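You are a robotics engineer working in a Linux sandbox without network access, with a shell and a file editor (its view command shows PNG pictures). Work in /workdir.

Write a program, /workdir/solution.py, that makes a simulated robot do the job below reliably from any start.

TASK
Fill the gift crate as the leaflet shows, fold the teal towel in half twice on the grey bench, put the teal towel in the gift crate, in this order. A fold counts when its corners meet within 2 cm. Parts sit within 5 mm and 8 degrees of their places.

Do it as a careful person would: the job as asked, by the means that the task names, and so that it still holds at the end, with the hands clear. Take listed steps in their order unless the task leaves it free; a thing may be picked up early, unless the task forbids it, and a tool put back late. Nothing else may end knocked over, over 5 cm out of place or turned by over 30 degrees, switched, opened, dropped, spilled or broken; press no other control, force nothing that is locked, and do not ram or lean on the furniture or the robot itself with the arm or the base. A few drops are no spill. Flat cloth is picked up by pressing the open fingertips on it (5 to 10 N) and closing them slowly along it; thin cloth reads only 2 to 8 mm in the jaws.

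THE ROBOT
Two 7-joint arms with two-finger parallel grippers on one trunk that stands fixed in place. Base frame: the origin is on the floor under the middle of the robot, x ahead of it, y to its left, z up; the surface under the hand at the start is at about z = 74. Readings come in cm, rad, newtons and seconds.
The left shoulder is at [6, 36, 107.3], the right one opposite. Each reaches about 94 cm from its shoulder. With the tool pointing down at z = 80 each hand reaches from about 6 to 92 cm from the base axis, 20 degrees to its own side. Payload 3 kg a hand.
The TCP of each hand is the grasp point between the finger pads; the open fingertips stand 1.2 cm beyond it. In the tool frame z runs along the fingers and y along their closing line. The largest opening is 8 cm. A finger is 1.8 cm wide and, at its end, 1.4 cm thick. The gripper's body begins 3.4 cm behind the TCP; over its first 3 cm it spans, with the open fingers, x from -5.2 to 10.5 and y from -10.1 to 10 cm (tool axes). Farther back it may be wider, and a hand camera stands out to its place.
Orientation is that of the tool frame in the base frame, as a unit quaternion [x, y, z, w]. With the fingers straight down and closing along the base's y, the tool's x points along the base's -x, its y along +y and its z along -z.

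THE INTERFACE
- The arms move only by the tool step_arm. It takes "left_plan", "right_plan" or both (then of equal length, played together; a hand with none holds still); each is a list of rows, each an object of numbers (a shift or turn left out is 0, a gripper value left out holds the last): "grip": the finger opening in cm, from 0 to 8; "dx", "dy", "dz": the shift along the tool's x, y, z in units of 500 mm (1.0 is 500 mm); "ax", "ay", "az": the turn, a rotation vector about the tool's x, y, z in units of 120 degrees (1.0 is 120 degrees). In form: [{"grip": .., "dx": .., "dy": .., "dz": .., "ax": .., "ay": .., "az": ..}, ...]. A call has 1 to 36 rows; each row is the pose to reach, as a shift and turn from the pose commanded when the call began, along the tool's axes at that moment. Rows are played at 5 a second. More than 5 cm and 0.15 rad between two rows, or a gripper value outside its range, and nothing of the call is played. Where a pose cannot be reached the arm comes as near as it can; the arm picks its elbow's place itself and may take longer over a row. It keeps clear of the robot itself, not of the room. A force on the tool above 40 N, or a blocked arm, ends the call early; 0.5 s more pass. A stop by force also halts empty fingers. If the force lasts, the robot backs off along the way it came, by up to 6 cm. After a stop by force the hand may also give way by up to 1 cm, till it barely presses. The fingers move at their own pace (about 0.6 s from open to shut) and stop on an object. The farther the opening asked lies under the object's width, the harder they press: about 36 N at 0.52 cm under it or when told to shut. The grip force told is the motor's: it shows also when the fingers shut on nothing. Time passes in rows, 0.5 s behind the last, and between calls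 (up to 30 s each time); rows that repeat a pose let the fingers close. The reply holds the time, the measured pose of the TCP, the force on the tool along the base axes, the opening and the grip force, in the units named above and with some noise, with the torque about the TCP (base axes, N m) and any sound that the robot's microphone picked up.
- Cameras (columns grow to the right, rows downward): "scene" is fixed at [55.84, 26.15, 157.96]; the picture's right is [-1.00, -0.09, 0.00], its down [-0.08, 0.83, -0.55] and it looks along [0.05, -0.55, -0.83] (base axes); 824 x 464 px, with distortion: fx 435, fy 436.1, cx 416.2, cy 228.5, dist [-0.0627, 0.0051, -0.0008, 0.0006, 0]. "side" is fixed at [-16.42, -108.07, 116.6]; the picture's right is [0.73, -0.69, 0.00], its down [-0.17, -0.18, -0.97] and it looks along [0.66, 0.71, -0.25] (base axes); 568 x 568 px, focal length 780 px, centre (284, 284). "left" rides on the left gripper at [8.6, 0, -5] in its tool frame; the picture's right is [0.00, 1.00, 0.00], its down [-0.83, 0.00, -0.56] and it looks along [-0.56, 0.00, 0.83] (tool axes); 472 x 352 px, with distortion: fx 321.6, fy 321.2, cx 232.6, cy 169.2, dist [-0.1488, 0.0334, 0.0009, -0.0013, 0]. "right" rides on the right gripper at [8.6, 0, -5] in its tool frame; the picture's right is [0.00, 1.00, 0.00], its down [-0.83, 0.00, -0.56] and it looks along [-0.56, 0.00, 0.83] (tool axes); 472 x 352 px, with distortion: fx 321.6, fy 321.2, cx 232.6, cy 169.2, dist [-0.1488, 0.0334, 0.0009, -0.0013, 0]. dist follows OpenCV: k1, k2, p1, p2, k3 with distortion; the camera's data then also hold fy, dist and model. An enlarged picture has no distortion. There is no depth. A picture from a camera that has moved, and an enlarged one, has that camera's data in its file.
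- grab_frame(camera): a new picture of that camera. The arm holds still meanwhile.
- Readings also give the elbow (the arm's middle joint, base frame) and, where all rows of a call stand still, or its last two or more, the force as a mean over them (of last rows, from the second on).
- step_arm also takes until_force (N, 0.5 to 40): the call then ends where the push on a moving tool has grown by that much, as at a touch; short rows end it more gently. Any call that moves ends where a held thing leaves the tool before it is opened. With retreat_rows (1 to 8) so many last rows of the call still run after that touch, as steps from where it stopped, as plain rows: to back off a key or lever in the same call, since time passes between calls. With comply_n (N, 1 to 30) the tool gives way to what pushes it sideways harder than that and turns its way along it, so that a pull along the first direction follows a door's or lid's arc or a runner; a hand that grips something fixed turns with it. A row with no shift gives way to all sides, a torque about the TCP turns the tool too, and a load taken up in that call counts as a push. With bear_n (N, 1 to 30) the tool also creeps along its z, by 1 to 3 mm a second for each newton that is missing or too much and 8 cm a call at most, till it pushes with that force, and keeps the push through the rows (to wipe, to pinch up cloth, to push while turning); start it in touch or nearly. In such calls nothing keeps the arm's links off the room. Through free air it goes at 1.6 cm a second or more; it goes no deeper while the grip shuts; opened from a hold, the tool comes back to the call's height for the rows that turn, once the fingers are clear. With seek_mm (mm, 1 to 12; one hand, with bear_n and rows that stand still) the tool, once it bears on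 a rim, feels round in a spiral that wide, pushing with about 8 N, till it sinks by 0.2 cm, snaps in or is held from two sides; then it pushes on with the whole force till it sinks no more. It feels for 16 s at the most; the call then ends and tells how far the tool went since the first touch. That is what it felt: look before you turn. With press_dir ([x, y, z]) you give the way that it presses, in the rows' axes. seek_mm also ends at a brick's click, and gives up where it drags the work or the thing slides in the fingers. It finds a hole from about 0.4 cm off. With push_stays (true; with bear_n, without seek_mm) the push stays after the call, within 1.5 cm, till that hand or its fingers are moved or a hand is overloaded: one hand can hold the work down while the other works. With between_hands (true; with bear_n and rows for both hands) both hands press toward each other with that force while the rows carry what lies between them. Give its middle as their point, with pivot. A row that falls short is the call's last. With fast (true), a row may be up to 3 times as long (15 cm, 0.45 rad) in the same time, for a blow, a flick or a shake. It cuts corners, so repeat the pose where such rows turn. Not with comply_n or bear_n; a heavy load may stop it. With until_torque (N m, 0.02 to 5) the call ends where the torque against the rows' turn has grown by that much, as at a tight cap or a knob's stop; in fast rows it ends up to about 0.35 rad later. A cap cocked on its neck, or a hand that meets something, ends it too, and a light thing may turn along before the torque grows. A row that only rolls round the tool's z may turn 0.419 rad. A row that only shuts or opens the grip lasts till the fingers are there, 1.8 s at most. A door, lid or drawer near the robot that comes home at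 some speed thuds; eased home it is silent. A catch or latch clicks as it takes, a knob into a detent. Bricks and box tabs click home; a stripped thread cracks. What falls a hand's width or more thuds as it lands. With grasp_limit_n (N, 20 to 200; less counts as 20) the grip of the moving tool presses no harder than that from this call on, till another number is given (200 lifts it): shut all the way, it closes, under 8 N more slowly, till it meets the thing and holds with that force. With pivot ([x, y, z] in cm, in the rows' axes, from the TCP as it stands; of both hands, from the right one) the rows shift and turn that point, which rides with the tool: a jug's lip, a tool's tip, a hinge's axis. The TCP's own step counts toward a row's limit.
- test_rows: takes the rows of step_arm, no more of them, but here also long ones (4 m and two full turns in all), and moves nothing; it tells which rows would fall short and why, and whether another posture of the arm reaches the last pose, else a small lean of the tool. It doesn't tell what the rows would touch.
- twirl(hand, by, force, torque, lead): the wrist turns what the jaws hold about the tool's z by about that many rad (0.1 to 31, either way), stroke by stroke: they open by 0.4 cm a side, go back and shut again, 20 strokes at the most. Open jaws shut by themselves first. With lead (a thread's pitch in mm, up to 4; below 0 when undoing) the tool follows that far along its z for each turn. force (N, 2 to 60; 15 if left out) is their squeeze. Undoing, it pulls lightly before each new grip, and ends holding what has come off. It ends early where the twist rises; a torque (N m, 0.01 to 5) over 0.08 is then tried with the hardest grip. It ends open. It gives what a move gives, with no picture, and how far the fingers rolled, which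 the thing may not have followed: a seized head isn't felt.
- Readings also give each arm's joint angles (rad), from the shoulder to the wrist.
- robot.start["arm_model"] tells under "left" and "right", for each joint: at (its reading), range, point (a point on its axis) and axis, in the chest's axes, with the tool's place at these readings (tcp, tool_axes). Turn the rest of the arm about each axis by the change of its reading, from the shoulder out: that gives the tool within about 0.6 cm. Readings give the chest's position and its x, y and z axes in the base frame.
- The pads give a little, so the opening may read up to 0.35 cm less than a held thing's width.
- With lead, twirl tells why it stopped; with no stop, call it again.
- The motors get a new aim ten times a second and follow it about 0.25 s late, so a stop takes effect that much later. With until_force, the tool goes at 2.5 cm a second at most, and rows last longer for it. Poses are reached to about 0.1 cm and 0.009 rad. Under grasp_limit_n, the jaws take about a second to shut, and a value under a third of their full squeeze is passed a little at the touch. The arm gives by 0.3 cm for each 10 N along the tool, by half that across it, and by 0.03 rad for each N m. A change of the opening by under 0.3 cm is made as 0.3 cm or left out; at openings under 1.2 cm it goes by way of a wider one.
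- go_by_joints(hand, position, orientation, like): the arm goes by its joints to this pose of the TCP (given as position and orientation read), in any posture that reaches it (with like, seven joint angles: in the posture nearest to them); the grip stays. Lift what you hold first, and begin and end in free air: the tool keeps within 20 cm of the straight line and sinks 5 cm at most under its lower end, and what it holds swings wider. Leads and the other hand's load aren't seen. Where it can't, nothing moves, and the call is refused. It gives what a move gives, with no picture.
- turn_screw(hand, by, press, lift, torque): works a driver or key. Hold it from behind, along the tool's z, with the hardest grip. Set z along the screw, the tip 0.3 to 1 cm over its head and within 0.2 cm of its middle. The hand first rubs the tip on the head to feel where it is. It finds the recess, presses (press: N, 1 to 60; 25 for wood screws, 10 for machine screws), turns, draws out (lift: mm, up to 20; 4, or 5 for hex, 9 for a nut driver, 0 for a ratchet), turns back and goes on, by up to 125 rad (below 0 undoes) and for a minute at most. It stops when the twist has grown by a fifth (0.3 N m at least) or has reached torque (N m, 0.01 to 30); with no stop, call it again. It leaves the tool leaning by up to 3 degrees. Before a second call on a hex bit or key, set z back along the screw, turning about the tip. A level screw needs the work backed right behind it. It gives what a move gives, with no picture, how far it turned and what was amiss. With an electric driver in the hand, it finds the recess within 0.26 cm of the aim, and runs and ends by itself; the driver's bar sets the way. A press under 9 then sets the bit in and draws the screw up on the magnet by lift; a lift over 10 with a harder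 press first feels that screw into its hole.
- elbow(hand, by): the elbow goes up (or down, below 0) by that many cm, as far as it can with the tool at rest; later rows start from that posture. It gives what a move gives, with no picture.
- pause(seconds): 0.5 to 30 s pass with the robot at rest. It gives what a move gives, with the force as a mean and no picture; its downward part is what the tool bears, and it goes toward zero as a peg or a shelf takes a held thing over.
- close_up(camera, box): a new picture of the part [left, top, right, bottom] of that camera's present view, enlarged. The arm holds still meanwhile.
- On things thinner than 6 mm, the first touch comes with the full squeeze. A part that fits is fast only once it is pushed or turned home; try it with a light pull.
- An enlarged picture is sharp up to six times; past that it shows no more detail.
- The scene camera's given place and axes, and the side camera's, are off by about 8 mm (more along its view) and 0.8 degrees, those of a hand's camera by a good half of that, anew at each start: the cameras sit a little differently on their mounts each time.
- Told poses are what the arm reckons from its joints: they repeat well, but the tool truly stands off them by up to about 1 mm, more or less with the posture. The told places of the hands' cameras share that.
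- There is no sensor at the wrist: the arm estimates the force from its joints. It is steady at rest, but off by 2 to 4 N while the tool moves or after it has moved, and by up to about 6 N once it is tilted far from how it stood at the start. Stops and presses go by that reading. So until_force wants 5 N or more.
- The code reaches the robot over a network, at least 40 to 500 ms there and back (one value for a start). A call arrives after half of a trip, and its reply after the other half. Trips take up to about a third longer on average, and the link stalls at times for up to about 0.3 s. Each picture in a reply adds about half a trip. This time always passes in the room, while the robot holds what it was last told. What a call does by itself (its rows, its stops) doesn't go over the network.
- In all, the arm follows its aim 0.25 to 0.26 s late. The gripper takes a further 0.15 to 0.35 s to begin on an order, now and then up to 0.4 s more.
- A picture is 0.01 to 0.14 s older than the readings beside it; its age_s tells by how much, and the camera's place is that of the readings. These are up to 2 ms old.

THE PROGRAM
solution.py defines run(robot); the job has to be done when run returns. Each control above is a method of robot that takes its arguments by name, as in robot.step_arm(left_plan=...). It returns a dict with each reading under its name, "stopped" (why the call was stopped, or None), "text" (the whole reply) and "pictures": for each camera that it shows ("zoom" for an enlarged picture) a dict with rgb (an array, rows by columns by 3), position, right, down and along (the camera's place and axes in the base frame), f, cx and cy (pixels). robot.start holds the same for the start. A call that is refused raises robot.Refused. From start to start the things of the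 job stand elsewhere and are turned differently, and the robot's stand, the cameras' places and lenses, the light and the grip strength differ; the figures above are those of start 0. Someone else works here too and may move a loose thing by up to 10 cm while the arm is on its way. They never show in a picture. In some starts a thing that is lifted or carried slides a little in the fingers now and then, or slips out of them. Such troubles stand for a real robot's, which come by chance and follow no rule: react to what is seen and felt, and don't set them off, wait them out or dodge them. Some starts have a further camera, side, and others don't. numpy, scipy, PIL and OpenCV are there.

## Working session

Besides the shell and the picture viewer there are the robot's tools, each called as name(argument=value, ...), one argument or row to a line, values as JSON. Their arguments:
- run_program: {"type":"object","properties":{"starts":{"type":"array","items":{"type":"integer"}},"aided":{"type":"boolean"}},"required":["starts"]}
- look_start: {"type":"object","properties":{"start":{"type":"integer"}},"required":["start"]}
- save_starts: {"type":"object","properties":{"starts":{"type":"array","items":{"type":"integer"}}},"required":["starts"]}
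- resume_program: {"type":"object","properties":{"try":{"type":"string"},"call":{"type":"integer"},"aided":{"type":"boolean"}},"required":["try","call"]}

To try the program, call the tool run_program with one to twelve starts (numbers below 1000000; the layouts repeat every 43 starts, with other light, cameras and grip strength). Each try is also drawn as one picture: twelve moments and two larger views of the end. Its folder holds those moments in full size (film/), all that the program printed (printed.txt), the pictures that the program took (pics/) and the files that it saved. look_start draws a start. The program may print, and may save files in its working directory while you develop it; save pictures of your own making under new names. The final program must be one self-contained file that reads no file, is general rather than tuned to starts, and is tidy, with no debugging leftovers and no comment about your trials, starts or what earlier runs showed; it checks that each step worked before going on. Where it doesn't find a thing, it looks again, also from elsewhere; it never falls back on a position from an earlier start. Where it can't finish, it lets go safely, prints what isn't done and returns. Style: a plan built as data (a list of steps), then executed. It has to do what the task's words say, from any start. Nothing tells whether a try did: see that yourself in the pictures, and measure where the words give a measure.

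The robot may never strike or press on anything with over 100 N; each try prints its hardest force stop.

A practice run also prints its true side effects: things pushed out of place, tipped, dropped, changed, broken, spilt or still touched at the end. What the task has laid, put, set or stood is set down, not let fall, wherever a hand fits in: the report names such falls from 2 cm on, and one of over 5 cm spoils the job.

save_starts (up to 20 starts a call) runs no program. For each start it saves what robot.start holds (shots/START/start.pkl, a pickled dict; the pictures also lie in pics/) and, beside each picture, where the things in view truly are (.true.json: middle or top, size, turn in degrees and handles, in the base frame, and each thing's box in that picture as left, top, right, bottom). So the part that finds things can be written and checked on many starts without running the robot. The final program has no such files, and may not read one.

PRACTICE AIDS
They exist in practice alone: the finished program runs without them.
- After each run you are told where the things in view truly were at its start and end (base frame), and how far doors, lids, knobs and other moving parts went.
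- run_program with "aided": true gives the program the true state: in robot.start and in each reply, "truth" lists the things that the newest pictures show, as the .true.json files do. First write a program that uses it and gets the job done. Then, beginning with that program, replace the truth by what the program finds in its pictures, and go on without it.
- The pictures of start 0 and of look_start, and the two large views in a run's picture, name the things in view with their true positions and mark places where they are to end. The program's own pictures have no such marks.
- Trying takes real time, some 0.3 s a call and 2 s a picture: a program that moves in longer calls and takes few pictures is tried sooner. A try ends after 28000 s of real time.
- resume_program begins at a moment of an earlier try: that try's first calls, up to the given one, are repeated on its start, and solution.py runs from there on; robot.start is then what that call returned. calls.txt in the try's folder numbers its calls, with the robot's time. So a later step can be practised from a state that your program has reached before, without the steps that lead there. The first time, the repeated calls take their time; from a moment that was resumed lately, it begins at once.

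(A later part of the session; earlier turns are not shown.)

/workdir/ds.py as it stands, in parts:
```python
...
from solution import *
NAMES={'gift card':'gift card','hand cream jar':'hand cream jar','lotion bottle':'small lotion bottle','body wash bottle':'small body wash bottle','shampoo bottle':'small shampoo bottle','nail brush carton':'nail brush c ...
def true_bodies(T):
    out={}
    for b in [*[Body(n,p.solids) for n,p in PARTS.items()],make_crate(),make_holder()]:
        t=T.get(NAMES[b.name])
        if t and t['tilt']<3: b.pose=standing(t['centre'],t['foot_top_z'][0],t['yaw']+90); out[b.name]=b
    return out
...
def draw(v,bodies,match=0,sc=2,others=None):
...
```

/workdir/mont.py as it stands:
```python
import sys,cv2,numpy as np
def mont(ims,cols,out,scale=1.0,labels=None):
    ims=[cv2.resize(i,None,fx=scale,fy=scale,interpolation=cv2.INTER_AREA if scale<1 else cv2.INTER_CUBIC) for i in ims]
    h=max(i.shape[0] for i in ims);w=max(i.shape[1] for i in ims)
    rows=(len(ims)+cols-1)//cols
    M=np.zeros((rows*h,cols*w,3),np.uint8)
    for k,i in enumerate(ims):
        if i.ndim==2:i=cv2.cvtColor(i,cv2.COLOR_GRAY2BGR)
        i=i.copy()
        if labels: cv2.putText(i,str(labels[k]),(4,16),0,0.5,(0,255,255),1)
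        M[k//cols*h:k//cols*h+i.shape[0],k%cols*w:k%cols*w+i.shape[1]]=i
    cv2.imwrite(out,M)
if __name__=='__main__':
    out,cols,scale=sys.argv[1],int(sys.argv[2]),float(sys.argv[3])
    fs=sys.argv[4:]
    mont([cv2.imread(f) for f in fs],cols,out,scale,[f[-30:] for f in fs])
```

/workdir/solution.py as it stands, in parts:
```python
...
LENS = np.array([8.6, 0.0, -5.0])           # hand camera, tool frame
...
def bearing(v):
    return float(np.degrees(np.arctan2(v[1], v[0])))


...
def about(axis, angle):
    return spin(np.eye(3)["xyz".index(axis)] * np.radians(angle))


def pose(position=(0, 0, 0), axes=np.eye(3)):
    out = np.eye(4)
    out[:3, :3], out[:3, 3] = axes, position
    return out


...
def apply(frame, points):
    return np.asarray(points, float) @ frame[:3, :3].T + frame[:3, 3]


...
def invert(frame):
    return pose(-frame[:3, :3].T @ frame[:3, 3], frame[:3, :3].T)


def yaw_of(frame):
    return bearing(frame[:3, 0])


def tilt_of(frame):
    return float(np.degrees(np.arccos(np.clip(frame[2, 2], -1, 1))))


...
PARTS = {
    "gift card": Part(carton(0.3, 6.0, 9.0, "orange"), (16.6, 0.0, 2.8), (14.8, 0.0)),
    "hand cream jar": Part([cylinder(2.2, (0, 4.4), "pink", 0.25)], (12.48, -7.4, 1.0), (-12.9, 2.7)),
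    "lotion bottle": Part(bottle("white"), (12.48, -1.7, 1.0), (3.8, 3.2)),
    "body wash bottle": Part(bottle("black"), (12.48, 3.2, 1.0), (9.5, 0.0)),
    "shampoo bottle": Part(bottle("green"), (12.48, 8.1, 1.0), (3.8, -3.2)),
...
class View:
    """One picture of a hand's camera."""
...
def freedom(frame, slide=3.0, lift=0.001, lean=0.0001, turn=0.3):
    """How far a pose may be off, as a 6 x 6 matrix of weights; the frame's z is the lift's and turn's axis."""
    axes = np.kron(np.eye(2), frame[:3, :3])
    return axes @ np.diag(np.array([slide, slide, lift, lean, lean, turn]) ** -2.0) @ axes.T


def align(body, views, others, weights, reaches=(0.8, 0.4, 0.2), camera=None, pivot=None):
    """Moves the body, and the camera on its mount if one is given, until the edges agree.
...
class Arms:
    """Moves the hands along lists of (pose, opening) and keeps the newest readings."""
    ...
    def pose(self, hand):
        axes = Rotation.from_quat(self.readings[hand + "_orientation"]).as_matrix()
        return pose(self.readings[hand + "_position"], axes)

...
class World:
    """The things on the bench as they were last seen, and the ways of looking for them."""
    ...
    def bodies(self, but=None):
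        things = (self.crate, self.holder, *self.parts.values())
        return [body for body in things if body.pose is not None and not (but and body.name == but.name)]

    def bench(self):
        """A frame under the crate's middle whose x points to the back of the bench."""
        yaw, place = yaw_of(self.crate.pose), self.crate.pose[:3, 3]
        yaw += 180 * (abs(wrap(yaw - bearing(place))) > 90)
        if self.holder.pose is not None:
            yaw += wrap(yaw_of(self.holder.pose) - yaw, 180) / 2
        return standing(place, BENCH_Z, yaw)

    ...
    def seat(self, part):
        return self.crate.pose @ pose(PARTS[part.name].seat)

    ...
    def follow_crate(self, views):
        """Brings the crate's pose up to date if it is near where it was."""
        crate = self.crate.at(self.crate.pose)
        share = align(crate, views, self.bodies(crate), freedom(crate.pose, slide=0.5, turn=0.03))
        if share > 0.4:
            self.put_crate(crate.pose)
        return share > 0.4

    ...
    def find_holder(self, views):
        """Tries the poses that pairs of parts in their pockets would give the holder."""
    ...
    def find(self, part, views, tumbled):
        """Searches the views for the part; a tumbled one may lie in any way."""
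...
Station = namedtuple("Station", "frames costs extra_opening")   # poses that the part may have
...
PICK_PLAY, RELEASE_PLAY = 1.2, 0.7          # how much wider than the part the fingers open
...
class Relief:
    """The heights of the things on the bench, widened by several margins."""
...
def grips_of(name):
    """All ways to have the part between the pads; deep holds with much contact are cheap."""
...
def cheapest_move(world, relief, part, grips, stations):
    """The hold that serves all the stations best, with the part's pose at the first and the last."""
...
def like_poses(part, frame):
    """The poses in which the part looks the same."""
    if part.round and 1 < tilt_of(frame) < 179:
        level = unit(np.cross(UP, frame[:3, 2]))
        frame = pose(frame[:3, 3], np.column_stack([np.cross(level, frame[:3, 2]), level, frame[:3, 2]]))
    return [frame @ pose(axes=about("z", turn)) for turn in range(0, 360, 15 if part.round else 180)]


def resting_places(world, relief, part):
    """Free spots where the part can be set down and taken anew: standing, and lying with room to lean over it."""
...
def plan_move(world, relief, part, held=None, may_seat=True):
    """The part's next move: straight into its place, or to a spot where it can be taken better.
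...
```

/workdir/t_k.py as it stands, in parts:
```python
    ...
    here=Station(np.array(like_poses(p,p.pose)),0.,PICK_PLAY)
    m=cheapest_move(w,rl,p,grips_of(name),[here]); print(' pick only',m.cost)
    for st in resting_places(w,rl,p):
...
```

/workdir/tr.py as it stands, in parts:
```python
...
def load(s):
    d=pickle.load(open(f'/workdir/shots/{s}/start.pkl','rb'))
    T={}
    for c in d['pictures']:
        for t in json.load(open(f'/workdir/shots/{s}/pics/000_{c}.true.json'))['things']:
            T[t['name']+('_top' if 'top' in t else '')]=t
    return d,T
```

```bash
cd /workdir && ls runs/074_start225 runs/074_start225/pics | head -80; cat chain.py; cat off.py; cat dev/drop.py; tail -30 runs/074_start225/calls.txt
```

```text
runs/074_start225:
calls.txt
film
film.png
pics
printed.txt
solution.py

runs/074_start225/pics:
000_left.json
000_left.png
000_right.json
000_right.png
000_scene.json
000_scene.png
000_side.json
000_side.png
002_left.json
002_left.png
004_right.json
004_right.png
009_right.json
009_right.png
012_right.json
012_right.png
014_right.json
014_right.png
017_right.json
017_right.png
019_right.json
019_right.png
022_right.json
022_right.png
024_right.json
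024_right.png
027_right.json
027_right.png
036_right.json
036_right.png
043_right.json
043_right.png
046_right.json
046_right.png
056_right.json
056_right.png
062_right.json
062_right.png
065_right.json
065_right.png
074_right.json
074_right.png
081_right.json
081_right.png
086_right.json
086_right.png
095_right.json
095_right.png
102_right.json
102_right.png
104_right.json
104_right.png
114_right.json
114_right.png
120_right.json
120_right.png
122_right.json
122_right.png
135_right.json
135_right.png
138_right.json
138_right.png
140_right.json
140_right.png
"""offline: can tumbled parts be brought to their seats? python chain.py seed n"""
import sys; sys.path.insert(0,'/workdir'); sys.path.insert(0,'/tmp')
import sol_chain as S, numpy as np
from sol_chain import *
from tr import load
from ds import true_bodies
np.set_printoptions(suppress=True,precision=1,linewidth=170)
rng=np.random.default_rng(int(sys.argv[1])); pm=S.plan_move
for n in range(int(sys.argv[2])):
    lay=int(rng.integers(43)); st,T=load(lay); B=true_bodies(T)
    class R: start=st
    w=World(Arms(R)); w.crate.pose=B['gift crate'].pose; a,b='shampoo bottle','hand cream jar'
    if any(n not in B for n in PARTS): continue
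    sa,sb=np.array(PARTS[a].stock),np.array(PARTS[b].stock); ax=about('z',bearing((B[a].pose-B[b].pose)[:2,3])-bearing(sa-sb)); w.holder.pose=pose(np.r_[B[a].pose[:2,3],74]-ax@np.r_[sa,0],ax)
    w.packer=min(HANDS,key=lambda h:length(apply(w.bench(),(0,-11,0))-SHOULDER[h]))
    names=list(PARTS); k=int(rng.integers(1,9))
    for i,nm in enumerate(names): w.parts[nm].pose=w.seat(w.parts[nm]) if i<k else B[nm].pose
    p=w.parts[names[k]]; rl=Relief(w,p)
    for _ in range(200):
        x,y=rng.uniform(-16,12),rng.uniform(-36,9); Rm=about('z',rng.uniform(0,360))@about('y',90)
        c=apply(w.bench(),(x,y,0)); z=.6 if w.crate.distance(c+UP*.3)<0 else 0
        p.pose=pose(c+UP*(z+p.half[0]),Rm)@pose(-UP*p.height/2)
        if rl.gaps(apply(p.pose,skin_of(p.name)[0]),0).min()>-.05: break
    out=[]; ax=p.pose[:3,2]@w.bench()[:3,:3]
    for j in range(5):
        mv=pm(w,rl,p)
        if mv.hold is None: out.append('NONE'); break
        out.append('%.0f%s'%(mv.cost,'D' if mv.direct else 'u' if tilt_of(mv.goal)<5 else 'l'))
        if mv.direct: break
        p.pose=mv.goal
    print('OK ' if out[-1][-1]=='D' else 'BAD',lay,p.name[:8],'%.0f %.0f'%(x,y),'%.0f'%bearing(ax),*out,flush=True)
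"""offline planning: from off import *; w,L=world('040_start4')"""
import sys,pickle,re,numpy as np,subprocess
import solution as S
from solution import *
from mock import Mock
np.set_printoptions(suppress=True,precision=1,linewidth=170)
def world(run):
    subprocess.run(['python','mklab.py',run]); g=dict(vars(S)); exec(open('dev/state.py').read(),g)
    m=Mock(int(run.split('start')[1])%43); w=g['restore'](m)
    return w,pickle.load(open(f'runs/{run}/log.pkl','rb'))
def rect(points):
    c=cv2.boxPoints(cv2.minAreaRect(points.astype(np.float32))); return c[::1 if cv2.contourArea(c,True)>0 else -1].astype(float)
_mv=Arms.move; _br=bring; DR={}
def bring(world,relief,part,move,hold):
    if 'rng' not in DR: DR['rng']=np.random.default_rng(int(abs(world.arms.robot.start['left_position'][0])*100)); DR['who']=set(DR['rng'].choice(list(PARTS)[1:],NDROP,replace=False))
    DR['now']=part.name in DR['who']; DR['who'].discard(part.name); DR['w']=move.width
    return _br(world,relief,part,move,hold)
def _move(s,hand,*frames,**k):
    if DR.get('now') and len(frames)>2:
        DR['now']=False; P=s.paths({hand:frames},None,3.2)[hand]; n=max(1,int(len(P)*DR['rng'].uniform(.0,.75)))
        say('  DROP at',n,'of',len(P)); s.play({hand:P[:n]+[(f,min(8,DR['w']+1)) for f,_ in P[n:n+3]]}); s.grip(hand,0); return 'dropped'
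    return _mv(s,hand,*frames,**k)
Arms.move=_move
NDROP=3
87 149.2 s step_arm
88 152.0 s step_arm
89 153.6 s step_arm
90 154.9 s step_arm
91 160.5 s step_arm
92 160.7 s grab_frame
93 162.6 s step_arm
94 167.3 s step_arm
95 168.7 s step_arm
96 170.4 s step_arm
97 170.6 s grab_frame
98 178.2 s step_arm
99 178.4 s grab_frame
100 178.8 s test_rows
101 179.0 s test_rows
102 179.9 s step_arm
103 182.7 s step_arm
104 184.0 s step_arm
105 185.1 s step_arm
106 189.2 s step_arm
107 190.5 s step_arm
108 192.3 s step_arm
109 196.4 s step_arm
110 196.6 s grab_frame
111 200.8 s step_arm
112 201.1 s grab_frame
113 203.8 s step_arm
114 204.0 s grab_frame
115 211.3 s step_arm
116 213.0 s go_by_joints
```

```bash
cd /workdir && cat src/b_sight.py | sed -n 1,400p
```

```text
# ---------------------------------------------------------------- pictures

# Ranges of hue and saturation in the plane (log R/G, log B/G), and of log brightness over the bench's.
PALETTE = {
    "red": ((-18, 8), (0.36, 2.5), (-3, 1)),
    "pink": ((14, 46), (0.17, 0.8), (-3, 1)),
    "purple": ((54, 80), (0.28, 2.0), (-3, 1)),
    "blue": ((130, 162), (0.3, 1.6), (-3, 1)),
    "teal": ((168, 187), (0.33, 1.8), (-3, 1)),
    "green": ((186, 218), (0.17, 2.5), (-3, -0.3)),
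    "insert": ((208, 229), (0.19, 0.38), (-3, 0.2)),
    "yellow": ((271, 283), (0.5, 1.3), (-3, 1)),
    "cap": ((283, 293), (0.24, 0.5), (-3, 1)),
    "wood": ((299, 309), (0.24, 0.75), (-3, 1)),
    "orange": ((308, 328), (0.48, 1.3), (-3, 1)),
    "white": ((0, 360), (0, 0.07), (-0.5, 1)),
    "black": ((0, 360), (0, 0.12), (-4, -0.95)),
    "holder": ((0, 360), (0, 0.12), (-0.8, -0.2)),
    "bench": ((0, 360), (0, 0.07), (-0.5, 0.1)),
    "hand": ((0, 360), (0, 0.15), (-4, 1)),
}
MOUNT_ERROR = np.array([0.5, 0.5, 0.5, 0.009, 0.009, 0.009])
THIN = 3                                    # region maps take every third pixel


def tint_of(rgb):
    """Log R/G, log B/G, log brightness, and whether the pixel is burnt out."""
    red, green, blue = np.moveaxis(np.log(rgb + 4), -1, 0)
    return np.stack([red - green, blue - green, np.log(rgb.mean(-1) + 4), rgb.max(-1) > 249], -1)


def likeness(tint, colour, by_brightness=True):
    """How well the tints fit the colour, from 0 to 1."""
    hues, (dull, vivid), levels = PALETTE[colour]
    u, v, level, burnt = np.moveaxis(tint, -1, 0)
    saturation = np.hypot(u, v)
    hue = np.abs(wrap(np.degrees(np.arctan2(v, u)) - np.mean(hues))) - np.ptp(hues) / 2 - 5 * burnt
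    miss = (np.radians(np.maximum(hue, 0)) * saturation / 0.02) ** 2
    miss += ((saturation - np.clip(saturation, dull * (1 - 0.6 * burnt), vivid)) / 0.03) ** 2
    miss += ((level - np.clip(level, *levels)) / 0.25 * by_brightness) ** 2
    return np.maximum(1 / (1 + miss ** 2), 0.38 * burnt * (saturation < 0.1))


def likeness_each(tint, colours, by_brightness=True):
    out = np.zeros(tint.shape[:-1])
    for colour in np.unique(colours):
        out[colours == colour] = likeness(tint[colours == colour], colour, by_brightness)
    return out


def typical_tint(colour):
    hues, saturations, _ = PALETTE[colour]
    return np.r_[heading(np.mean(hues)) * 1.3 * saturations[0], 0, 0]


class Camera:
    """What is learnt of a hand's camera: how it sits on its mount, and the tint of the grey bench."""

    def __init__(self):
        self.mount, self.grey, self.calibrated = np.zeros(6), None, False


class View:
    """One picture of a hand's camera."""

    def __init__(self, picture, camera, tool, opening):
        self.picture, self.camera, self.tool = picture, camera, tool
        self.fingers = make_hand(opening, tool, slack=0.25)
        self.rgb = cv2.GaussianBlur(picture["rgb"].astype(np.float32), (0, 0), 0.7)
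        self.size = np.array(self.rgb.shape[1::-1])
        self.focal = np.array([picture["f"], picture.get("fy", picture["f"])])
        self.centre = np.array([picture["cx"], picture["cy"]])
        self.dist = np.array(picture.get("dist", np.zeros(5)), float)
        self.grid = np.stack(np.meshgrid(*(np.arange(1, n, THIN) for n in self.size)), -1)
        tint = tint_of(cv2.blur(self.rgb, (2, 2))[1::THIN, 1::THIN])
        if camera.grey is None:
            neutral = (np.abs(tint[..., :2]).max(-1) < 0.15) & (tint[..., 2] > np.median(tint[..., 2]) - 0.3)
            camera.grey = np.median(tint[neutral], axis=0) * (1, 1, 1, 0)
        self.tint = tint - camera.grey

    @property
    def position(self):
        return self.picture["position"] + self.tool[:3, :3] @ self.camera.mount[:3]

    @property
    def axes(self):
        told = np.column_stack([self.picture[key] for key in ("right", "down", "along")])
        return spin(self.tool[:3, :3] @ self.camera.mount[3:]) @ told

    def project(self, points):
        points = np.asarray(points) + np.float32(0)
        local = (points - self.position.astype(points.dtype)) @ self.axes.astype(points.dtype)
        x, y = np.moveaxis(local[..., :2] / np.maximum(local[..., 2:], 1e-3), -1, 0)
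        k1, k2, p1, p2, k3 = self.dist.tolist()
        r = np.minimum(x * x + y * y, 2.0)
        radial = 1 + r * (k1 + r * (k2 + r * k3))
        bent = np.stack([x * radial + 2 * p1 * x * y + p2 * (r + 2 * x * x),
                         y * radial + 2 * p2 * x * y + p1 * (r + 2 * y * y)], -1)
        return bent * self.focal + self.centre

    def rays(self, pixels):
        flat = ((np.asarray(pixels, float) - self.centre) / self.focal).reshape(-1, 1, 2)
        straight = cv2.undistortPoints(flat, np.eye(3), self.dist)[:, 0]
        return unit(np.column_stack([straight, np.ones(len(straight))]) @ self.axes.T)

    def on_level(self, pixels, z):
        rays = self.rays(pixels)
        return self.position + rays * ((z - self.position[2]) / np.minimum(rays[:, 2], -1e-3))[:, None]

    def holds(self, pixels, border=2.0):
        return ((pixels > border) & (pixels < self.size - 1 - border)).all(-1)

    def colours_at(self, pixels):
        where = np.clip(pixels, -5, 5000).astype(np.float32)
        return cv2.remap(self.rgb, where, None, cv2.INTER_LINEAR, borderMode=cv2.BORDER_REPLICATE)

    def cast(self, bodies, rays):
        return cast([*bodies, self.fingers], self.position, rays)


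# ---------------------------------------------------------------- fitting shapes to edges

def edge_points(solid, eye):
    """Points on the solid's rims and outlines, with their directions and the two faces that meet there."""
    step = max(0.2, length(eye - solid.centre) / 70)
    points, directions, faces = [], [], []

    def line(middle, axis, face, other_face):
        half = solid.half[axis] - 0.2
        for s in np.linspace(-half, half, int(2 * half / step) + 1) if half > 0 else ():
            points.append(middle + np.eye(3)[axis] * s)
            directions.append(np.eye(3)[axis])
            faces.append((face, other_face))

    ends = (-1, 1) if solid.half[2] else (1,)
    if solid.round:
        radius, way = solid.half[0], eye - solid.centre
        for end, angle in product(ends, np.linspace(0, 360, int(6.3 * radius / step) + 8, endpoint=False)):
            out = np.append(heading(angle), 0)
            points.append(out * radius + UP * end * solid.half[2])
            directions.append(np.cross(UP, out))
            faces.append((out, UP * end))
        for side in (-1, 1) if length(way[:2]) > 1.1 * radius else ():
            out = np.append(heading(bearing(way) + side * np.degrees(np.arccos(radius / length(way[:2])))), 0)
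            line(out * radius, 2, out, np.zeros(3))
    else:
        for (axis, a, b), side, end in product(((0, 1, 2), (1, 0, 2), (2, 0, 1)), (-1, 1), ends):
            face, other_face = np.eye(3)[a] * side, np.eye(3)[b] * end
            line((face + other_face) * solid.half, axis, face, other_face)
    return np.array(points) + solid.centre, np.array(directions), np.array(faces)


def visible_edges(view, body, others):
    """Where the body's colours border on something else: points, outward normals and both colours."""
    eye, solids = apply(invert(body.pose), view.position), body.solids + body.rims
    sets = [edge_points(solid, eye) for solid in solids]
    points, directions, faces = (np.concatenate(column) for column in zip(*sets))
    source = np.repeat(np.arange(len(solids)), [len(found[0]) for found in sets])
    normals = unit(np.cross(directions, points - eye))
    facing = np.einsum("nfk,nk->nf", faces, normals)
    normals *= np.where(facing.sum(1) < 0, -1, 1)[:, None]
    rounding = np.array([s.bevel for s in solids])[source] * (np.abs(facing).sum(1) - 1)
    own = np.array([s.colour for s in solids])[source]
    points, normals = apply(body.pose, points), normals @ body.pose[:3, :3].T
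    keep = view.holds(view.project(points), 4)
    points, normals, rounding, own, source = (x[keep] for x in (points, normals, rounding, own, source))
    if not keep.any():
        return points, normals, own, own
    distance = np.linalg.norm(points - view.position, axis=1)
    rays = [unit(points + normals * (distance * pixels / view.focal[0])[:, None] - view.position)
            for pixels in (-0.5, 0.5, 4.0)]
    depth, colour, owner = (found.reshape(3, -1) for found in view.cast([body, *others], np.vstack(rays)))
    clear = (owner[0] == 0) & (depth[1:] > distance - 0.8).all(0)
    border = (colour[0] == own) & (colour[1] != own) & (colour[2] != own)
    keep = clear & np.where(source < len(body.solids), border, (colour == own).all(0))
    return (points - normals * rounding[:, None])[keep], normals[keep], own[keep], colour[1][keep]


def match_edges(view, body, others, reach):
    """Looks up to reach cm across each expected edge: points, pixels per cm, misses in pixels, weights."""
    points, normals, own, beyond = visible_edges(view, body, others)
    if not len(points):
        return points, points, np.zeros(0), np.zeros(0)
    pixels = view.project(points)
    slopes = np.stack([view.project(points + axis * 0.01) - pixels for axis in np.eye(3)], -1) / 0.01
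    across = unit(np.linalg.solve(slopes @ slopes.transpose(0, 2, 1), slopes @ normals[..., None])[..., 0])
    slopes = np.einsum("np,npk->nk", across, slopes)
    span = int(np.clip(reach * np.median(np.linalg.norm(slopes, axis=1)), 3, 40))
    steps = np.arange(-span - 3, span + 4)
    rgb = view.colours_at(pixels[:, None] + across[:, None] * steps[:, None])
    mine = likeness_each(tint_of(rgb) - view.camera.grey, own, False)
    names, which = np.unique(beyond, return_inverse=True)
    distinct = 1 - likeness_each(np.array([typical_tint(name) for name in names])[which], own, False)
    contrast = np.linalg.norm(rgb[:, 4:-2] - rgb[:, 2:-4], axis=-1)
    peak = np.pad((contrast[:, 1:-1] >= contrast[:, :-2]) & (contrast[:, 1:-1] > contrast[:, 2:]), ((0, 0), (1, 1)))
    strength = np.tanh(contrast / (rgb[:, :-6] + rgb[:, 6:] + 20).mean(-1) * 5)
    inside = np.maximum(mine[:, :-6], mine[:, 1:-5])
    outside = np.minimum(mine[:, 6:], mine[:, 5:-1]) * distinct[:, None]
    score = peak * strength * (0.05 + inside) * (1.05 - outside)
    best = (score * np.exp(-0.7 * (steps[3:-3] / span) ** 2)).argmax(1).clip(1, 2 * span - 1)
    rows = np.arange(len(best))
    before, at, after = (contrast[rows, best + k] for k in (-1, 0, 1))
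    misses = best - span + np.clip((after - before) / np.maximum(2 * (2 * at - before - after), 1e-6), -0.5, 0.5)
    return points, slopes, misses, np.minimum(score[rows, best], 1)


def freedom(frame, slide=3.0, lift=0.001, lean=0.0001, turn=0.3):
    """How far a pose may be off, as a 6 x 6 matrix of weights; the frame's z is the lift's and turn's axis."""
    axes = np.kron(np.eye(2), frame[:3, :3])
    return axes @ np.diag(np.array([slide, slide, lift, lean, lean, turn]) ** -2.0) @ axes.T


def align(body, views, others, weights, reaches=(0.8, 0.4, 0.2), camera=None, pivot=None):
    """Moves the body, and the camera on its mount if one is given, until the edges agree.

    Returns the share of the expected edges that were found in place.
    """
    size, start = 12 if camera else 6, body.pose
    pivot = body.middle if pivot is None else pivot
    prior, moved, share = np.zeros((size, size)), np.zeros(size), 0.0
    prior[:6, :6] = weights
    if camera:
        prior[6:, 6:], moved[6:] = np.diag(MOUNT_ERROR ** -2.0), camera.mount
    for reach in reaches:
        rows, misses, trust, scales = [], [], [], []
        for view in views:
            points, slopes, miss, weight = match_edges(view, body, others, reach)
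            row = [slopes, np.cross(points - pivot - moved[:3], slopes)]
            if camera:
                axes = view.tool[:3, :3] * (view.camera is camera)
                row += [-slopes @ axes, -np.cross(points - view.position, slopes) @ axes]
            rows.append(np.hstack(row))
            misses.append(miss)
            trust.append(weight)
            scales.append(np.linalg.norm(slopes, axis=1))
        rows, misses, trust, scales = (np.concatenate(column) for column in (rows, misses, trust, scales))
        if len(rows) < 8:
            return 0.0
        step, noise = np.zeros(size), 0.6 + 0.02 * scales
        for width in np.geomspace(reach, 0.04, 6):
            left = (misses - rows @ step) / (noise + width * scales)
            weight = trust / (1 + left ** 2) ** 2 / (3 * noise) ** 2
            step = np.linalg.solve(prior + rows.T @ (rows * weight[:, None]),
                                   rows.T @ (misses * weight) - prior @ moved)
        moved += step
        body.pose = pose(pivot + moved[:3], spin(moved[3:6])) @ pose(-pivot) @ start
        if camera:
            camera.mount = moved[6:].copy()
        share = float(np.mean((trust > 0.15) & (np.abs(misses - rows @ step) < 1.0 + 0.07 * scales)))
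    return share


# ---------------------------------------------------------------- searching by colour

class Evidence:
    """Says how well poses of one body explain the colours that the other bodies leave unexplained."""

    def __init__(self, view, body, others):
        self.view = view
        self.points, self.normals, self.areas, colours = skin_of(body.name)
        self.colours, self.layer = np.unique(colours, return_inverse=True)
        self.rays = view.rays(view.grid.reshape(-1, 2))
        depth, expected, _ = (found.reshape(view.grid.shape[:2]) for found in view.cast(others, self.rays))
        explained = likeness_each(view.tint, expected)
        self.maps = np.array([likeness(view.tint, colour) * (1.6 - explained) - 0.6 for colour in self.colours])
        self.depth = cv2.erode(depth.astype(np.float32), np.ones((2, 2)))

    def seeds(self, count, chance, in_range):
        """Rays through unexplained pixels, each with a point of the body that has this colour."""
        telling = ~np.isin(self.colours, ("white", "black"))
        weight = np.maximum(self.maps - 0.3, 0).reshape(len(self.colours), -1) * telling[:, None]
        weight = (weight * in_range(self.view.position, self.rays)).ravel().astype(float)
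        if weight.sum() < 1.5:
            return np.zeros((0, 3)), np.zeros((0, 3))
        layer, pixel = np.divmod(chance.choice(len(weight), count, p=weight / weight.sum()), len(self.rays))
        spots = np.zeros((count, 3))
        for k in np.unique(layer):
            spots[layer == k] = chance.choice(self.points[self.layer == k], np.sum(layer == k))
        return self.rays[pixel], spots

    def score(self, axes, places):
        """For each pose the evidence that it covers, and the part of the picture that shows it."""
        turned = axes.transpose(0, 2, 1).astype(np.float32)
        points = self.points.astype(np.float32) @ turned + places[:, None].astype(np.float32)
        eyes = np.einsum("mji,mj->mi", axes, self.view.position - places)
        facing = np.maximum(eyes @ self.normals.T - (self.points * self.normals).sum(1), 0)
        distance = np.sqrt((eyes ** 2).sum(1)[:, None] - 2 * eyes @ self.points.T + (self.points ** 2).sum(1))
        pixels = self.view.project(points)
        column, row = np.moveaxis(np.clip((pixels + 0.5) / THIN, 0, self.view.size // THIN - 1).astype(int), -1, 0)
        shown = self.view.holds(pixels) & (distance < self.depth[row, column] + 0.3)
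        cover = shown * self.areas * facing / distance ** 3
        return (cover * self.maps[self.layer, row, column]).sum(1), cover.sum(1)


def agreement(body, views, others):
    """How well the colours bear the body's pose out, from -0.6 to 1, and how much of it the pictures show."""
    scores = [Evidence(view, body, others).score(body.pose[None, :3, :3], body.pose[None, :3, 3]) for view in views]
    evidence, cover = np.sum(scores, axis=0)[:, 0]
    return evidence / max(cover, 1e-6), cover


def climb(rate, axes, places, free, chance):
    """Lets the best of many poses improve by ever smaller chance steps; upright ones stay upright."""
    scores = rate(axes, places)
    for keep, shift in ((48, 0.9), (36, 0.7), (24, 0.5), (16, 0.4), (12, 0.3), (8, 0.2), (6, 0.15), (6, 0.1)):
        order = np.argsort(-scores)
        order = np.r_[order[free[order]][:keep // 2], order[~free[order]][:keep // 2]]
        brood = 360 // len(order)
        parents = np.repeat(order, brood)
        steps = chance.normal(size=(len(parents), 6)) * shift * chance.uniform(0.2, 1.3, (len(parents), 1))
        steps[::brood] = 0
        steps[~free[parents], 2:5] = 0
        axes = Rotation.from_rotvec(steps[:, 3:] * 0.3).as_matrix() @ axes[parents]
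        places, free = places[parents] + steps[:, :3], free[parents]
        scores = rate(axes, places)
        best = scores.reshape(-1, brood).argmax(1) + np.arange(len(order)) * brood
        axes, places, free, scores = axes[best], places[best], free[best], scores[best]
    return axes, places, free, scores


def search(body, views, others, in_range, levels, tumbled):
    """The poses that fit the pictures' colours best: upright on one of the levels and, if tumbled, any."""
    chance, lift = np.random.default_rng(0), UP * body.height / 2
    evidence = [Evidence(view, body, others) for view in views]
    axes, middles, free = [], [], []
    for item in evidence:
        rays, spots = item.seeds((2400 if tumbled else 900) // len(views), chance, in_range)
        if len(rays):
            loose = chance.random(len(rays)) < 0.75 * tumbled
            turns = Rotation.from_rotvec(UP * chance.uniform(0, 2 * np.pi, (len(rays), 1))).as_matrix()
            turns[loose] = Rotation.from_quat(chance.normal(size=(len(rays), 4))).as_matrix()[loose]
            z = np.where(loose, 9.0 * chance.random(len(rays)) ** 1.5, chance.choice(levels, len(rays)) + spots[:, 2])
            hits = item.view.position + rays * ((BENCH_Z + z - item.view.position[2]) / rays[:, 2])[:, None]
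            axes.append(turns)
            middles.append(hits - np.einsum("mij,mj->mi", turns, spots - lift))
            free.append(loose)
    if not axes:
        return []
    nearness = [(view.position[2] - BENCH_Z - 4) ** 2 for view in views]

    def rate(turns, centres):
        lowest = centres[:, 2] + (turns[:, 2] @ (evidence[0].points - lift).T).min(1)
        places = centres - turns @ lift
        total = sum(item.score(turns, places)[0] * weight for item, weight in zip(evidence, nearness))
        return total - 20 * np.maximum(BENCH_Z - 0.1 - lowest, 0)

    axes, middles, free, scores = climb(rate, np.vstack(axes), np.vstack(middles), np.concatenate(free), chance)
    return [(pose(middles[k] - axes[k] @ lift, axes[k]), scores[k]) for k in np.argsort(-scores) if scores[k] > 0]


def surface_colours(part, feet, normals, heights, views, others):
    """Log colours along upright lines on the part, one line for each view that shows it; NaN where hidden."""
    points, lines = apply(part.pose, feet[:, None] + UP * heights[:, None]), []
    for view in views:
        rays, pixels = unit(points - view.position), view.project(points)
        facing = -np.einsum("nmk,nk->nm", rays, normals @ part.pose[:3, :3].T)
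        shown = view.cast([part, *others], rays.reshape(-1, 3))[2].reshape(facing.shape) == 0
        shown &= view.holds(pixels) & (facing > 0.25)
        lines.append(np.where(shown[..., None], np.log(view.colours_at(pixels) + 4), np.nan))
    return np.array(lines)


def upturn(part, views, others):
    """The turn about the part's x that brings its paler cap, or its print, to the top of its frame."""
    heights = np.linspace(0.35, part.height - 0.35, round(part.height / 0.08))
    if part.round:
        normals = np.array([np.append(heading(a), 0) for a in range(0, 360, 10)])
        weakest = surface_colours(part, normals * part.half[0], normals, heights, views, others).min(-1)
        seam, steps = np.abs(heights - part.height + SEAM[part.name]).argmin(), []
        for lines in (weakest, weakest[..., ::-1]):
            rises = [3 * (lines[..., k + 2] - lines[..., k - 2]) - (lines[..., k + 6] - lines[..., k - 6])
                     for k in range(seam - 2, seam + 3)]
            steps.append(max(np.nansum(rise) / (np.isfinite(rise).sum() + 4) for rise in rises))
        return 180 * (steps[1] > max(steps[0], 0.06))
    across = np.arange(0.35 - part.half[1], part.half[1] - 0.3, 0.08)
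    feet = np.array([(side * part.half[0], y, 0) for side, y in product((-1, 1), across)])
    level = surface_colours(part, feet, np.sign(feet) * (1, 0, 0), heights, views, others).mean(-1)
    edges = np.hypot(level[:, 2:, 1:-1] - level[:, :-2, 1:-1], level[:, 1:-1, 2:] - level[:, 1:-1, :-2])
    ink = np.nansum(np.clip(edges - 0.15, 0, 0.3), axis=0) / (np.isfinite(edges).sum(0) + 0.1)
    side, up = ink.mean(1) @ feet[1:-1, 1] / len(feet), ink.mean(0) @ (heights[1:-1] - part.height / 2) / len(heights)
    return 90 * round(bearing((up + 0.006, -side)) / 90)
```

```bash
cd /workdir && cat runs/074_start225/pics/135_right.json; cat tr.py; grep -n "def true_bodies" -A25 ds.py; cat src/c_arms.py; cat src/z_run.py
```

```text
{"position": [48.23, -19.72, 105.15], "right": [0.829, 0.5594, -0.0025], "down": [0.4634, -0.6842, 0.5631], "along": [0.3133, -0.4679, -0.8264], "f": 321.6, "cx": 232.6, "cy": 169.2, "fy": 321.2, "dist": [-0.1488, 0.0334, 0.0009, -0.0013, 0], "model": "radial", "age_s": 0.018}import json,pickle,numpy as np
def load(s):
    d=pickle.load(open(f'/workdir/shots/{s}/start.pkl','rb'))
    T={}
    for c in d['pictures']:
        for t in json.load(open(f'/workdir/shots/{s}/pics/000_{c}.true.json'))['things']:
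            T[t['name']+('_top' if 'top' in t else '')]=t
    return d,T
9:def true_bodies(T):
10-    out={}
11-    for b in [*[Body(n,p.solids) for n,p in PARTS.items()],make_crate(),make_holder()]:
12-        t=T.get(NAMES[b.name])
13-        if t and t['tilt']<3: b.pose=standing(t['centre'],t['foot_top_z'][0],t['yaw']+90); out[b.name]=b
14-    return out
15-def views(L):
16-    cams={h:Camera() for h in HANDS}
17-    for e in L:
18-        if e['cam'] in HANDS: e['view']=View(e['pic'],cams[e['cam']],e['tool'],e['w'])
19-    return cams
20-def draw(v,bodies,match=0,sc=2,others=None):
21-    im=cv2.resize(np.ascontiguousarray(v.picture['rgb'][...,::-1]),None,fx=sc,fy=sc,interpolation=cv2.INTER_CUBIC)
22-    for b in bodies:
23-        O=[o for o in (others or bodies) if o.name!=b.name]
24-        if match:
25-            P,sl,mi,w=match_edges(v,b,O,match)
26-            if not len(P): continue
27-            Q=v.project(P+sl*(mi/(sl**2).sum(1))[:,None])
28-            for q,ww in zip(Q,w): cv2.circle(im,tuple(np.round(((q+.5)*sc-.5)*8).astype(int)),8,(0,255,0) if ww>.15 else (0,0,255),-1,cv2.LINE_AA,3)
29-        else: P=visible_edges(v,b,O)[0]
30-        for q in v.project(P): cv2.circle(im,tuple(np.round(((q+.5)*sc-.5)*8).astype(int)),7,(255,255,0),-1,cv2.LINE_AA,3)
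31-    return im
# ---------------------------------------------------------------- the arms

ROW_SHIFT, ROW_TURN, MOST_ROWS = 4.0, 0.13, 36
WRIST_MIDDLE, WRIST_RANGE = {"left": -45.0, "right": 45.0}, 160.0
UPPER_ARM, FOREARM, TRUNK = 32.66, 39.28, 14.5
HAND_POINTS = np.array([(0, 0, -24), (0, 0, -19), (0, 0, -13), (0, -6, -7), (0, 6, -7), (6.5, 0, -7.5)])
SAFE_Z = BENCH_Z + 17.0                     # an empty hand clears everything from here up


def azimuth(hand, position):
    return bearing(np.asarray(position)[:2] - SHOULDER[hand][:2])


def twist(hand, tools):
    """The yaw of the tool poses, counted from the direction in which the arm reaches."""
    way, axes = tools[..., :2, 3] - SHOULDER[hand][:2], tools[..., :3, :3] @ FINGERS_DOWN
    yaw = np.arctan2(axes[..., 1, 0] - axes[..., 0, 1], axes[..., 0, 0] + axes[..., 1, 1])
    return wrap(np.degrees(yaw - np.arctan2(way[..., 1], way[..., 0])) - WRIST_MIDDLE[hand]) + WRIST_MIDDLE[hand]


def wrist(hand, tools):
    """Where the wrist is for the tool poses: it stands off the tool's axis toward the shoulder."""
    fingers = tools[..., :3, 2]
    flange = tools[..., :3, 3] - 20.7 * fingers
    way = flange - SHOULDER[hand]
    return flange - 8.8 * unit(way - (way * fingers).sum(-1, keepdims=True) * fingers)


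def spare_reach(hand, tools):
    """How much farther the arm could stretch or bend at the tool poses; below 0 it cannot get there.

    A wrist that is nearly straight cannot lean the hand sideways without rolling over.
    """
    way, fingers = wrist(hand, tools) - SHOULDER[hand], tools[..., :3, 2]
    span, level = np.linalg.norm(way, axis=-1), way[..., :2]
    forearm = np.arctan2(-way[..., 2], np.linalg.norm(level, axis=-1)) + np.arccos(
        np.minimum((span ** 2 + FOREARM ** 2 - UPPER_ARM ** 2) / (2 * span * FOREARM), 1))
    bend = np.degrees(np.arctan2(-fingers[..., 2], (fingers[..., :2] * unit(level)).sum(-1)) - forearm)
    sideways = np.degrees(np.abs((fingers[..., 1::-1] * (1, -1) * unit(level)).sum(-1)))
    past = np.clip(-unit(level) @ SHOULDER[hand][:2], 0, np.linalg.norm(level, axis=-1))[..., None] * unit(level)
    spare = np.min([UPPER_ARM + FOREARM - span, span - 19.0, (bend - 0.6 * sideways + 6) / 3,
                    np.linalg.norm(SHOULDER[hand][:2] + past, axis=-1) - TRUNK], axis=0)
    return np.where(np.abs(twist(hand, tools) - WRIST_MIDDLE[hand]) < WRIST_RANGE, spare, -10.0)


def skeleton(hand, tools):
    """Points along the forearm, the wrist and the hand at the tool poses, with the elbow at its highest."""
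    joint = wrist(hand, tools)
    span = np.linalg.norm(joint - SHOULDER[hand], axis=-1, keepdims=True)
    way = (joint - SHOULDER[hand]) / span
    along = np.minimum((span ** 2 + UPPER_ARM ** 2 - FOREARM ** 2) / (2 * span), UPPER_ARM)
    elbow = SHOULDER[hand] + along * way + np.sqrt(UPPER_ARM ** 2 - along ** 2) * unit(UP - way[:, 2:] * way)
    forearm = np.linspace(elbow, joint, 7, axis=1)
    return np.concatenate([forearm, apply_each(tools, HAND_POINTS)], axis=1)


def arm_gaps(tools):
    """How far the arms keep apart, for each pair of the left and the right hand's tool poses."""
    a, b = (skeleton(hand, tools[hand]) for hand in HANDS)
    squares = (a ** 2).sum(-1)[:, :, None, None] + (b ** 2).sum(-1) - 2 * np.tensordot(a, b, (2, 2))
    return np.sqrt(np.maximum(squares.min((1, 3)), 0)) - 10.0


def coordinates(hand, tool):
    """Position, lean as a rotation vector, and yaw on the side that the wrist can turn to."""
    axis = np.cross(-UP, tool[:3, 2])
    lean = unit(axis) * np.arctan2(length(axis), -tool[2, 2])
    return np.r_[tool[:3, 3], lean, azimuth(hand, tool[:3, 3]) + twist(hand, tool)]


def between(hand, start, goal, count):
    """So many poses on the way to the goal, which is the last."""
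    steps = np.linspace(coordinates(hand, start), coordinates(hand, goal), count + 1)[1:]
    return [pose(x[:3], spin(x[3:6]) @ tool_axes(x[6])) for x in steps]


def row_count(hand, start, goal, shift, turn):
    step = coordinates(hand, goal) - coordinates(hand, start)
    swing = np.hypot(length(step[3:6]), np.radians(step[6]))
    return max(1, int(np.ceil(max(length(step[:3]) / shift, swing / turn))))


def viewpoint(hand, target, distance, turn=0.0, steepest=-20):
    """A tool pose from which the hand's camera sees the target, as steeply as the reach allows."""
    frames = []
    for pitch in (*range(steepest, 31, 10), *range(steepest - 10, -41, -10)):
        axes = tool_axes(azimuth(hand, target) + turn, pitch)
        frame = pose(target - axes @ (SIGHT * distance + LENS), axes)
        frames.append(at_height(frame, max(frame[2, 3], SAFE_Z + 3)))
    return max(frames, key=lambda frame: min(spare_reach(hand, frame), 2.5))


class Arms:
    """Moves the hands along lists of (pose, opening) and keeps the newest readings."""

    def __init__(self, robot):
        self.robot, self.readings = robot, dict(robot.start)

    def call(self, control, **arguments):
        reply = getattr(self.robot, control)(**arguments)
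        self.readings.update(reply)
        return reply

    def pose(self, hand):
        axes = Rotation.from_quat(self.readings[hand + "_orientation"]).as_matrix()
        return pose(self.readings[hand + "_position"], axes)

    def width(self, hand):
        return self.readings[hand + "_width"]

    def force(self, hand):
        return np.array(self.readings[hand + "_wrist_force"])

    @staticmethod
    def rows(start, path):
        rows, turn = [], np.zeros(3)
        for frame, opening in path:
            step = invert(start) @ frame
            short = spin_vector(step[:3, :3])
            turn = min(short, short - 2 * np.pi * unit(short), key=lambda vector: length(vector - turn))
            numbers = np.r_[step[:3, 3] / 50, turn / np.radians(120)]
            row = dict(zip(("dx", "dy", "dz", "ax", "ay", "az"), numbers.tolist()))
            if opening is not None:
                row["grip"] = float(np.clip(opening, 0, 8))
            rows.append(row)
        return rows

    def paths(self, goals, opening=None, shift=ROW_SHIFT, turn=ROW_TURN):
        """Cuts the hands' equally long lists of goals into short rows that run in step."""
        paths = {hand: [] for hand in goals}
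        for leg in range(len(next(iter(goals.values())))):
            ends = {hand: (frames[leg - 1] if leg else self.pose(hand), frames[leg]) for hand, frames in goals.items()}
            count = max(row_count(hand, *pair, shift, turn) for hand, pair in ends.items())
            for hand, pair in ends.items():
                paths[hand] += [(frame, opening) for frame in between(hand, *pair, count)]
        return paths

    def play(self, paths, starts=None, **options):
        """Returns None if all rows were played, else why not."""
        starts = starts or {hand: self.pose(hand) for hand in paths}
        for first in range(0, len(next(iter(paths.values()))), MOST_ROWS):
            part = {hand: path[first:first + MOST_ROWS] for hand, path in paths.items()}
            plans = {hand + "_plan": self.rows(starts[hand], path) for hand, path in part.items()}
            reply = self.call("step_arm", **plans, **options)
            if reply["stopped"] or "out of reach" in reply["text"]:
                return reply["stopped"] or "out of reach"
            starts = {hand: path[-1][0] for hand, path in part.items()}
        return None

    def move(self, hand, *frames, opening=None, shift=ROW_SHIFT, **options):
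        return self.play(self.paths({hand: frames}, opening, shift), **options)

    def can_reach(self, goals):
        paths = self.paths(goals, shift=40.0, turn=1.2)
        reply = self.robot.test_rows(**{hand + "_plan": self.rows(self.pose(hand), path)
                                        for hand, path in paths.items()})
        return not any("fall short" in key for key in reply)

    def route(self, hand, goal, z=SAFE_Z, start=None):
        """Up, across and down."""
        start = self.pose(hand) if start is None else start
        rise = [at_height(start, z)] if start[2, 3] < z - 0.5 else []
        over = [at_height(goal, z)] if goal[2, 3] < z - 0.5 else []
        return rise + over + [goal]

    def travel(self, hand, goal, opening=None, z=SAFE_Z):
        """Takes the empty hand to a pose in free air; returns whether it got there."""
        for stuck in (False, True):
            if self.pose(hand)[2, 3] < z - 3:
                self.move(hand, at_height(self.pose(hand), z))
            if stuck or self.is_wound(hand):
                self.unwind(hand)
            if self.move(hand, *self.route(hand, goal, z), opening=opening) != "out of reach":
                break
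        return length(self.pose(hand)[:3, 3] - goal[:3, 3]) < 1.0

    def is_wound(self, hand):
        joints = self.readings[hand + "_joint angles"]
        return abs(joints[2]) > 0.35 or abs(joints[4]) > 1.3

    def unwind(self, hand):
        """Brings an elbow that has swung aside, or a wrist that has rolled over, back to the usual posture."""
        self.raise_elbow(hand)
        tool = self.pose(hand)
        way, turn = azimuth(hand, tool[:3, 3]), np.clip(twist(hand, tool) - WRIST_MIDDLE[hand], -130, 130)
        place = SHOULDER[hand][:2] + np.clip(length((tool[:3, 3] - SHOULDER[hand])[:2]), 40, 70) * heading(way)
        easy = pose((*place, max(tool[2, 3], SAFE_Z + 9)), tool_axes(way + WRIST_MIDDLE[hand] + turn))
        if tool[2, 3] < SAFE_Z + 8:
            self.move(hand, easy)
        with suppress(self.robot.Refused):
            self.call("go_by_joints", hand=hand, position=easy[:3, 3].tolist(),
                      orientation=Rotation.from_matrix(easy[:3, :3]).as_quat().tolist(),
                      like=[-SIGN[hand] * np.radians(way), 0.0, 0.0, 2.0, 0.0, 1.0,
                            SIGN[hand] * np.radians(WRIST_MIDDLE[hand] + turn)])

    def raise_elbow(self, hand):
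        """Lifts an elbow that has swung aside while the hand stays where it is."""
        for _ in range(2):
            aside = heading(azimuth(hand, wrist(hand, self.pose(hand))) + 90)
            if abs((self.readings[hand + "_elbow"] - SHOULDER[hand])[:2] @ aside) > 8:
                with suppress(self.robot.Refused):
                    self.call("elbow", hand=hand, by=10)

    def grip(self, hand, opening):
        self.play({hand: [(self.pose(hand), opening)]})


def other(hand):
    return HANDS[1 - HANDS.index(hand)]


# ---------------------------------------------------------------- the plan

Step = namedtuple("Step", "goal action arguments", defaults=[()])
SPREAD = Step("spread the towel", spread_towel)
PLAN = [
    Step("find the things", World.survey),
    *(Step(f"put the {name} in its place", pack, (name,)) for name in PARTS),
    Step("check the filled crate", check_packing),
    Step("choose a place for folding", prepare_bench),
    SPREAD,
    Step("fold the towel in half", fold_towel, (1,)),
    Step("fold it in half again", fold_towel, (2,)),
    Step("push the towel to the crate's side", line_up_towel),
    Step("check that its corners meet", check_corners),
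    Step("put the towel in the crate", stow_towel),
    Step("check that it lies inside", check_towel),
    Step("check that its corners still meet", check_corners, (CRATE_FLOOR,)),
]
MOST_REDOS = 6                              # how often a spoiled fold is spread out and begun again


def execute(world, plan):
    """Does the steps in their order; returns what went wrong and the steps that are not done."""
    number, redos, flaws = 0, 0, []
    while number < len(plan):
        try:
            plan[number].action(world, *plan[number].arguments)
        except (Spoiled, Failed, world.arms.robot.Refused) as trouble:
            if isinstance(trouble, Spoiled) and redos < MOST_REDOS:
                number, redos = plan.index(SPREAD), redos + 1
                continue
            flaws.append(str(trouble))
            if not isinstance(trouble, Inexact):
                break
        number += 1
    return flaws, plan[number:]


def clear_hands(world):
    """Sets down whatever the hands still hold, and takes them out of the way."""
    arms = world.arms
    for hand in HANDS:
        if arms.readings[hand + "_finger_force"] > 5:
            arms.move(hand, at_height(arms.pose(hand), BENCH_Z + 2), shift=0.8, until_force=8)
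            arms.grip(hand, min(arms.width(hand) + 2, 8))
    for hand in HANDS:
        world.park(hand)


def run(robot):
    world = World(Arms(robot))
    try:
        flaws, undone = execute(world, PLAN)
    finally:
        clear_hands(world)
    for flaw in flaws:
        print(f"Trouble: {flaw}.")
    print("Not done: " + "; ".join(step.goal for step in undone) if undone else "All steps were carried out.")
```

```bash
cd /workdir && cat > t_225.py <<'E'
import json,numpy as np,cv2
from solution import *
from tr import load
from ds import true_bodies, draw
np.set_printoptions(suppress=True,precision=2,linewidth=170)
st,T=load(10); B=true_bodies(T)
class R: start=st
w=World(Arms(R)); w.packer='right'
cam=w.cameras['right']
def view(n):
    d=json.load(open(f'runs/074_start225/pics/{n}_right.json')); d={k:np.array(v) if isinstance(v,list) else v for k,v in d.items()}
    d['rgb']=cv2.imread(f'runs/074_start225/pics/{n}_right.png')[...,::-1]
    A=np.column_stack([d['right'],d['down'],d['along']]); C=np.column_stack([(0,1,0),(-.83,0,-.56),(-.56,0,.83)])
    ax=Rotation.from_matrix(A@np.linalg.inv(C)).as_matrix()
    return View(d,cam,pose(d['position']-ax@LENS,ax),7)
E0=[view(n) for n in ('009','012','014','017','019')]
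w.crate.pose=B['gift crate'].pose
print(align(w.crate,E0,[],freedom(w.crate.pose),(2,1,.5,.25,.25),cam),cam.mount,w.crate.pose[:3,3],yaw_of(w.crate.pose))
a,b='shampoo bottle','hand cream jar'
sa,sb=np.array(PARTS[a].stock),np.array(PARTS[b].stock); ax=about('z',bearing((B[a].pose-B[b].pose)[:2,3])-bearing(sa-sb)); w.holder.pose=pose(np.r_[B[a].pose[:2,3],74]-ax@np.r_[sa,0],ax)
for i,nm in enumerate(PARTS):
    w.parts[nm].pose=w.seat(w.parts[nm]) if i<5 else B[nm].pose
    if i<5: w.packed.add(nm)
V=[view(n) for n in ('135','138','140')]
p=w.parts['nail brush carton']; print(p.pose)
w.follow_crate(V); w.find_holder(V)
print(w.find(p,V,True)); print(p.pose,p.middle,tilt_of(p.pose)); print('holder frame',apply(invert(w.holder.pose),p.middle),'bench',apply(invert(w.bench()),p.middle), (invert(w.bench())@p.pose)[:3,:3])
rl=Relief(w,p); mv=plan_move(w,rl,p); print(mv)
for s in resting_places(w,rl,p): print(len(s.frames), s.costs.min())
here=Station(np.array(like_poses(p,p.pose)),0.0,PICK_PLAY)
print('pick only',cheapest_move(w,rl,p,grips_of(p.name),[here]))
cv2.imwrite('v/a.png',np.hstack([draw(v,w.bodies(),0,1) for v in V]))
E
python t_225.py
```

```text
0.8910980569362856 [ 0.27  0.21 -0.21  0.    0.    0.  ] [ 49.74 -18.54  74.  ] -8.780513296684362
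[[  0.14  -0.99   0.    40.3 ]
 [  0.99   0.14   0.   -48.2 ]
 [  0.     0.     1.    74.  ]
 [  0.     0.     0.     1.  ]]
True
[[ -0.85  -0.53  -0.    57.53]
 [  0.53  -0.85   0.   -35.96]
 [ -0.    -0.     1.    75.6 ]
 [  0.     0.     0.     1.  ]] [ 57.53 -35.96  78.2 ] 2.916608741933678e-05
holder frame [8.39 3.61 4.2 ] bench [  9.14 -16.8    4.2 ] [[-0.89 -0.46 -0.  ]
 [ 0.46 -0.89  0.  ]
 [-0.   -0.    1.  ]]
Move(cost=np.float64(1.5049731854511745), width=np.float64(2.0), hold=array([[-0. , -1. ,  0. ,  0. ],
       [-1. ,  0. ,  0. ,  0. ],
       [ 0. ,  0. , -1. ,  4.3],
       [ 0. ,  0. ,  0. ,  1. ]]), start=array([[  0.85,   0.53,  -0.  ,  57.53],
       [ -0.53,   0.85,   0.  , -35.96],
       [  0.  ,   0.  ,   1.  ,  75.6 ],
       [  0.  ,   0.  ,   0.  ,   1.  ]]), goal=array([[  0.99,   0.15,  -0.  ,  55.04],
       [ -0.15,   0.99,  -0.  , -26.51],
       [  0.  ,   0.  ,   1.  ,  75.  ],
       [  0.  ,   0.  ,   0.  ,   1.  ]]), direct=True)
36 2.014778450387844
48 9.465442029551413
pick only Move(cost=np.float64(0.25562828293823076), width=np.float64(2.0), hold=array([[-0. , -1. ,  0. ,  0. ],
       [-1. ,  0. ,  0. ,  0. ],
       [ 0. ,  0. , -1. ,  2.8],
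       [ 0. ,  0. ,  0. ,  1. ]]), start=array([[  0.85,   0.53,  -0.  ,  57.53],
       [ -0.53,   0.85,   0.  , -35.96],
       [  0.  ,   0.  ,   1.  ,  75.6 ],
       [  0.  ,   0.  ,   0.  ,   1.  ]]), goal=array([[  0.85,   0.53,  -0.  ,  57.53],
       [ -0.53,   0.85,   0.  , -35.96],
       [  0.  ,   0.  ,   1.  ,  75.6 ],
       [  0.  ,   0.  ,   0.  ,   1.  ]]), direct=None)
```

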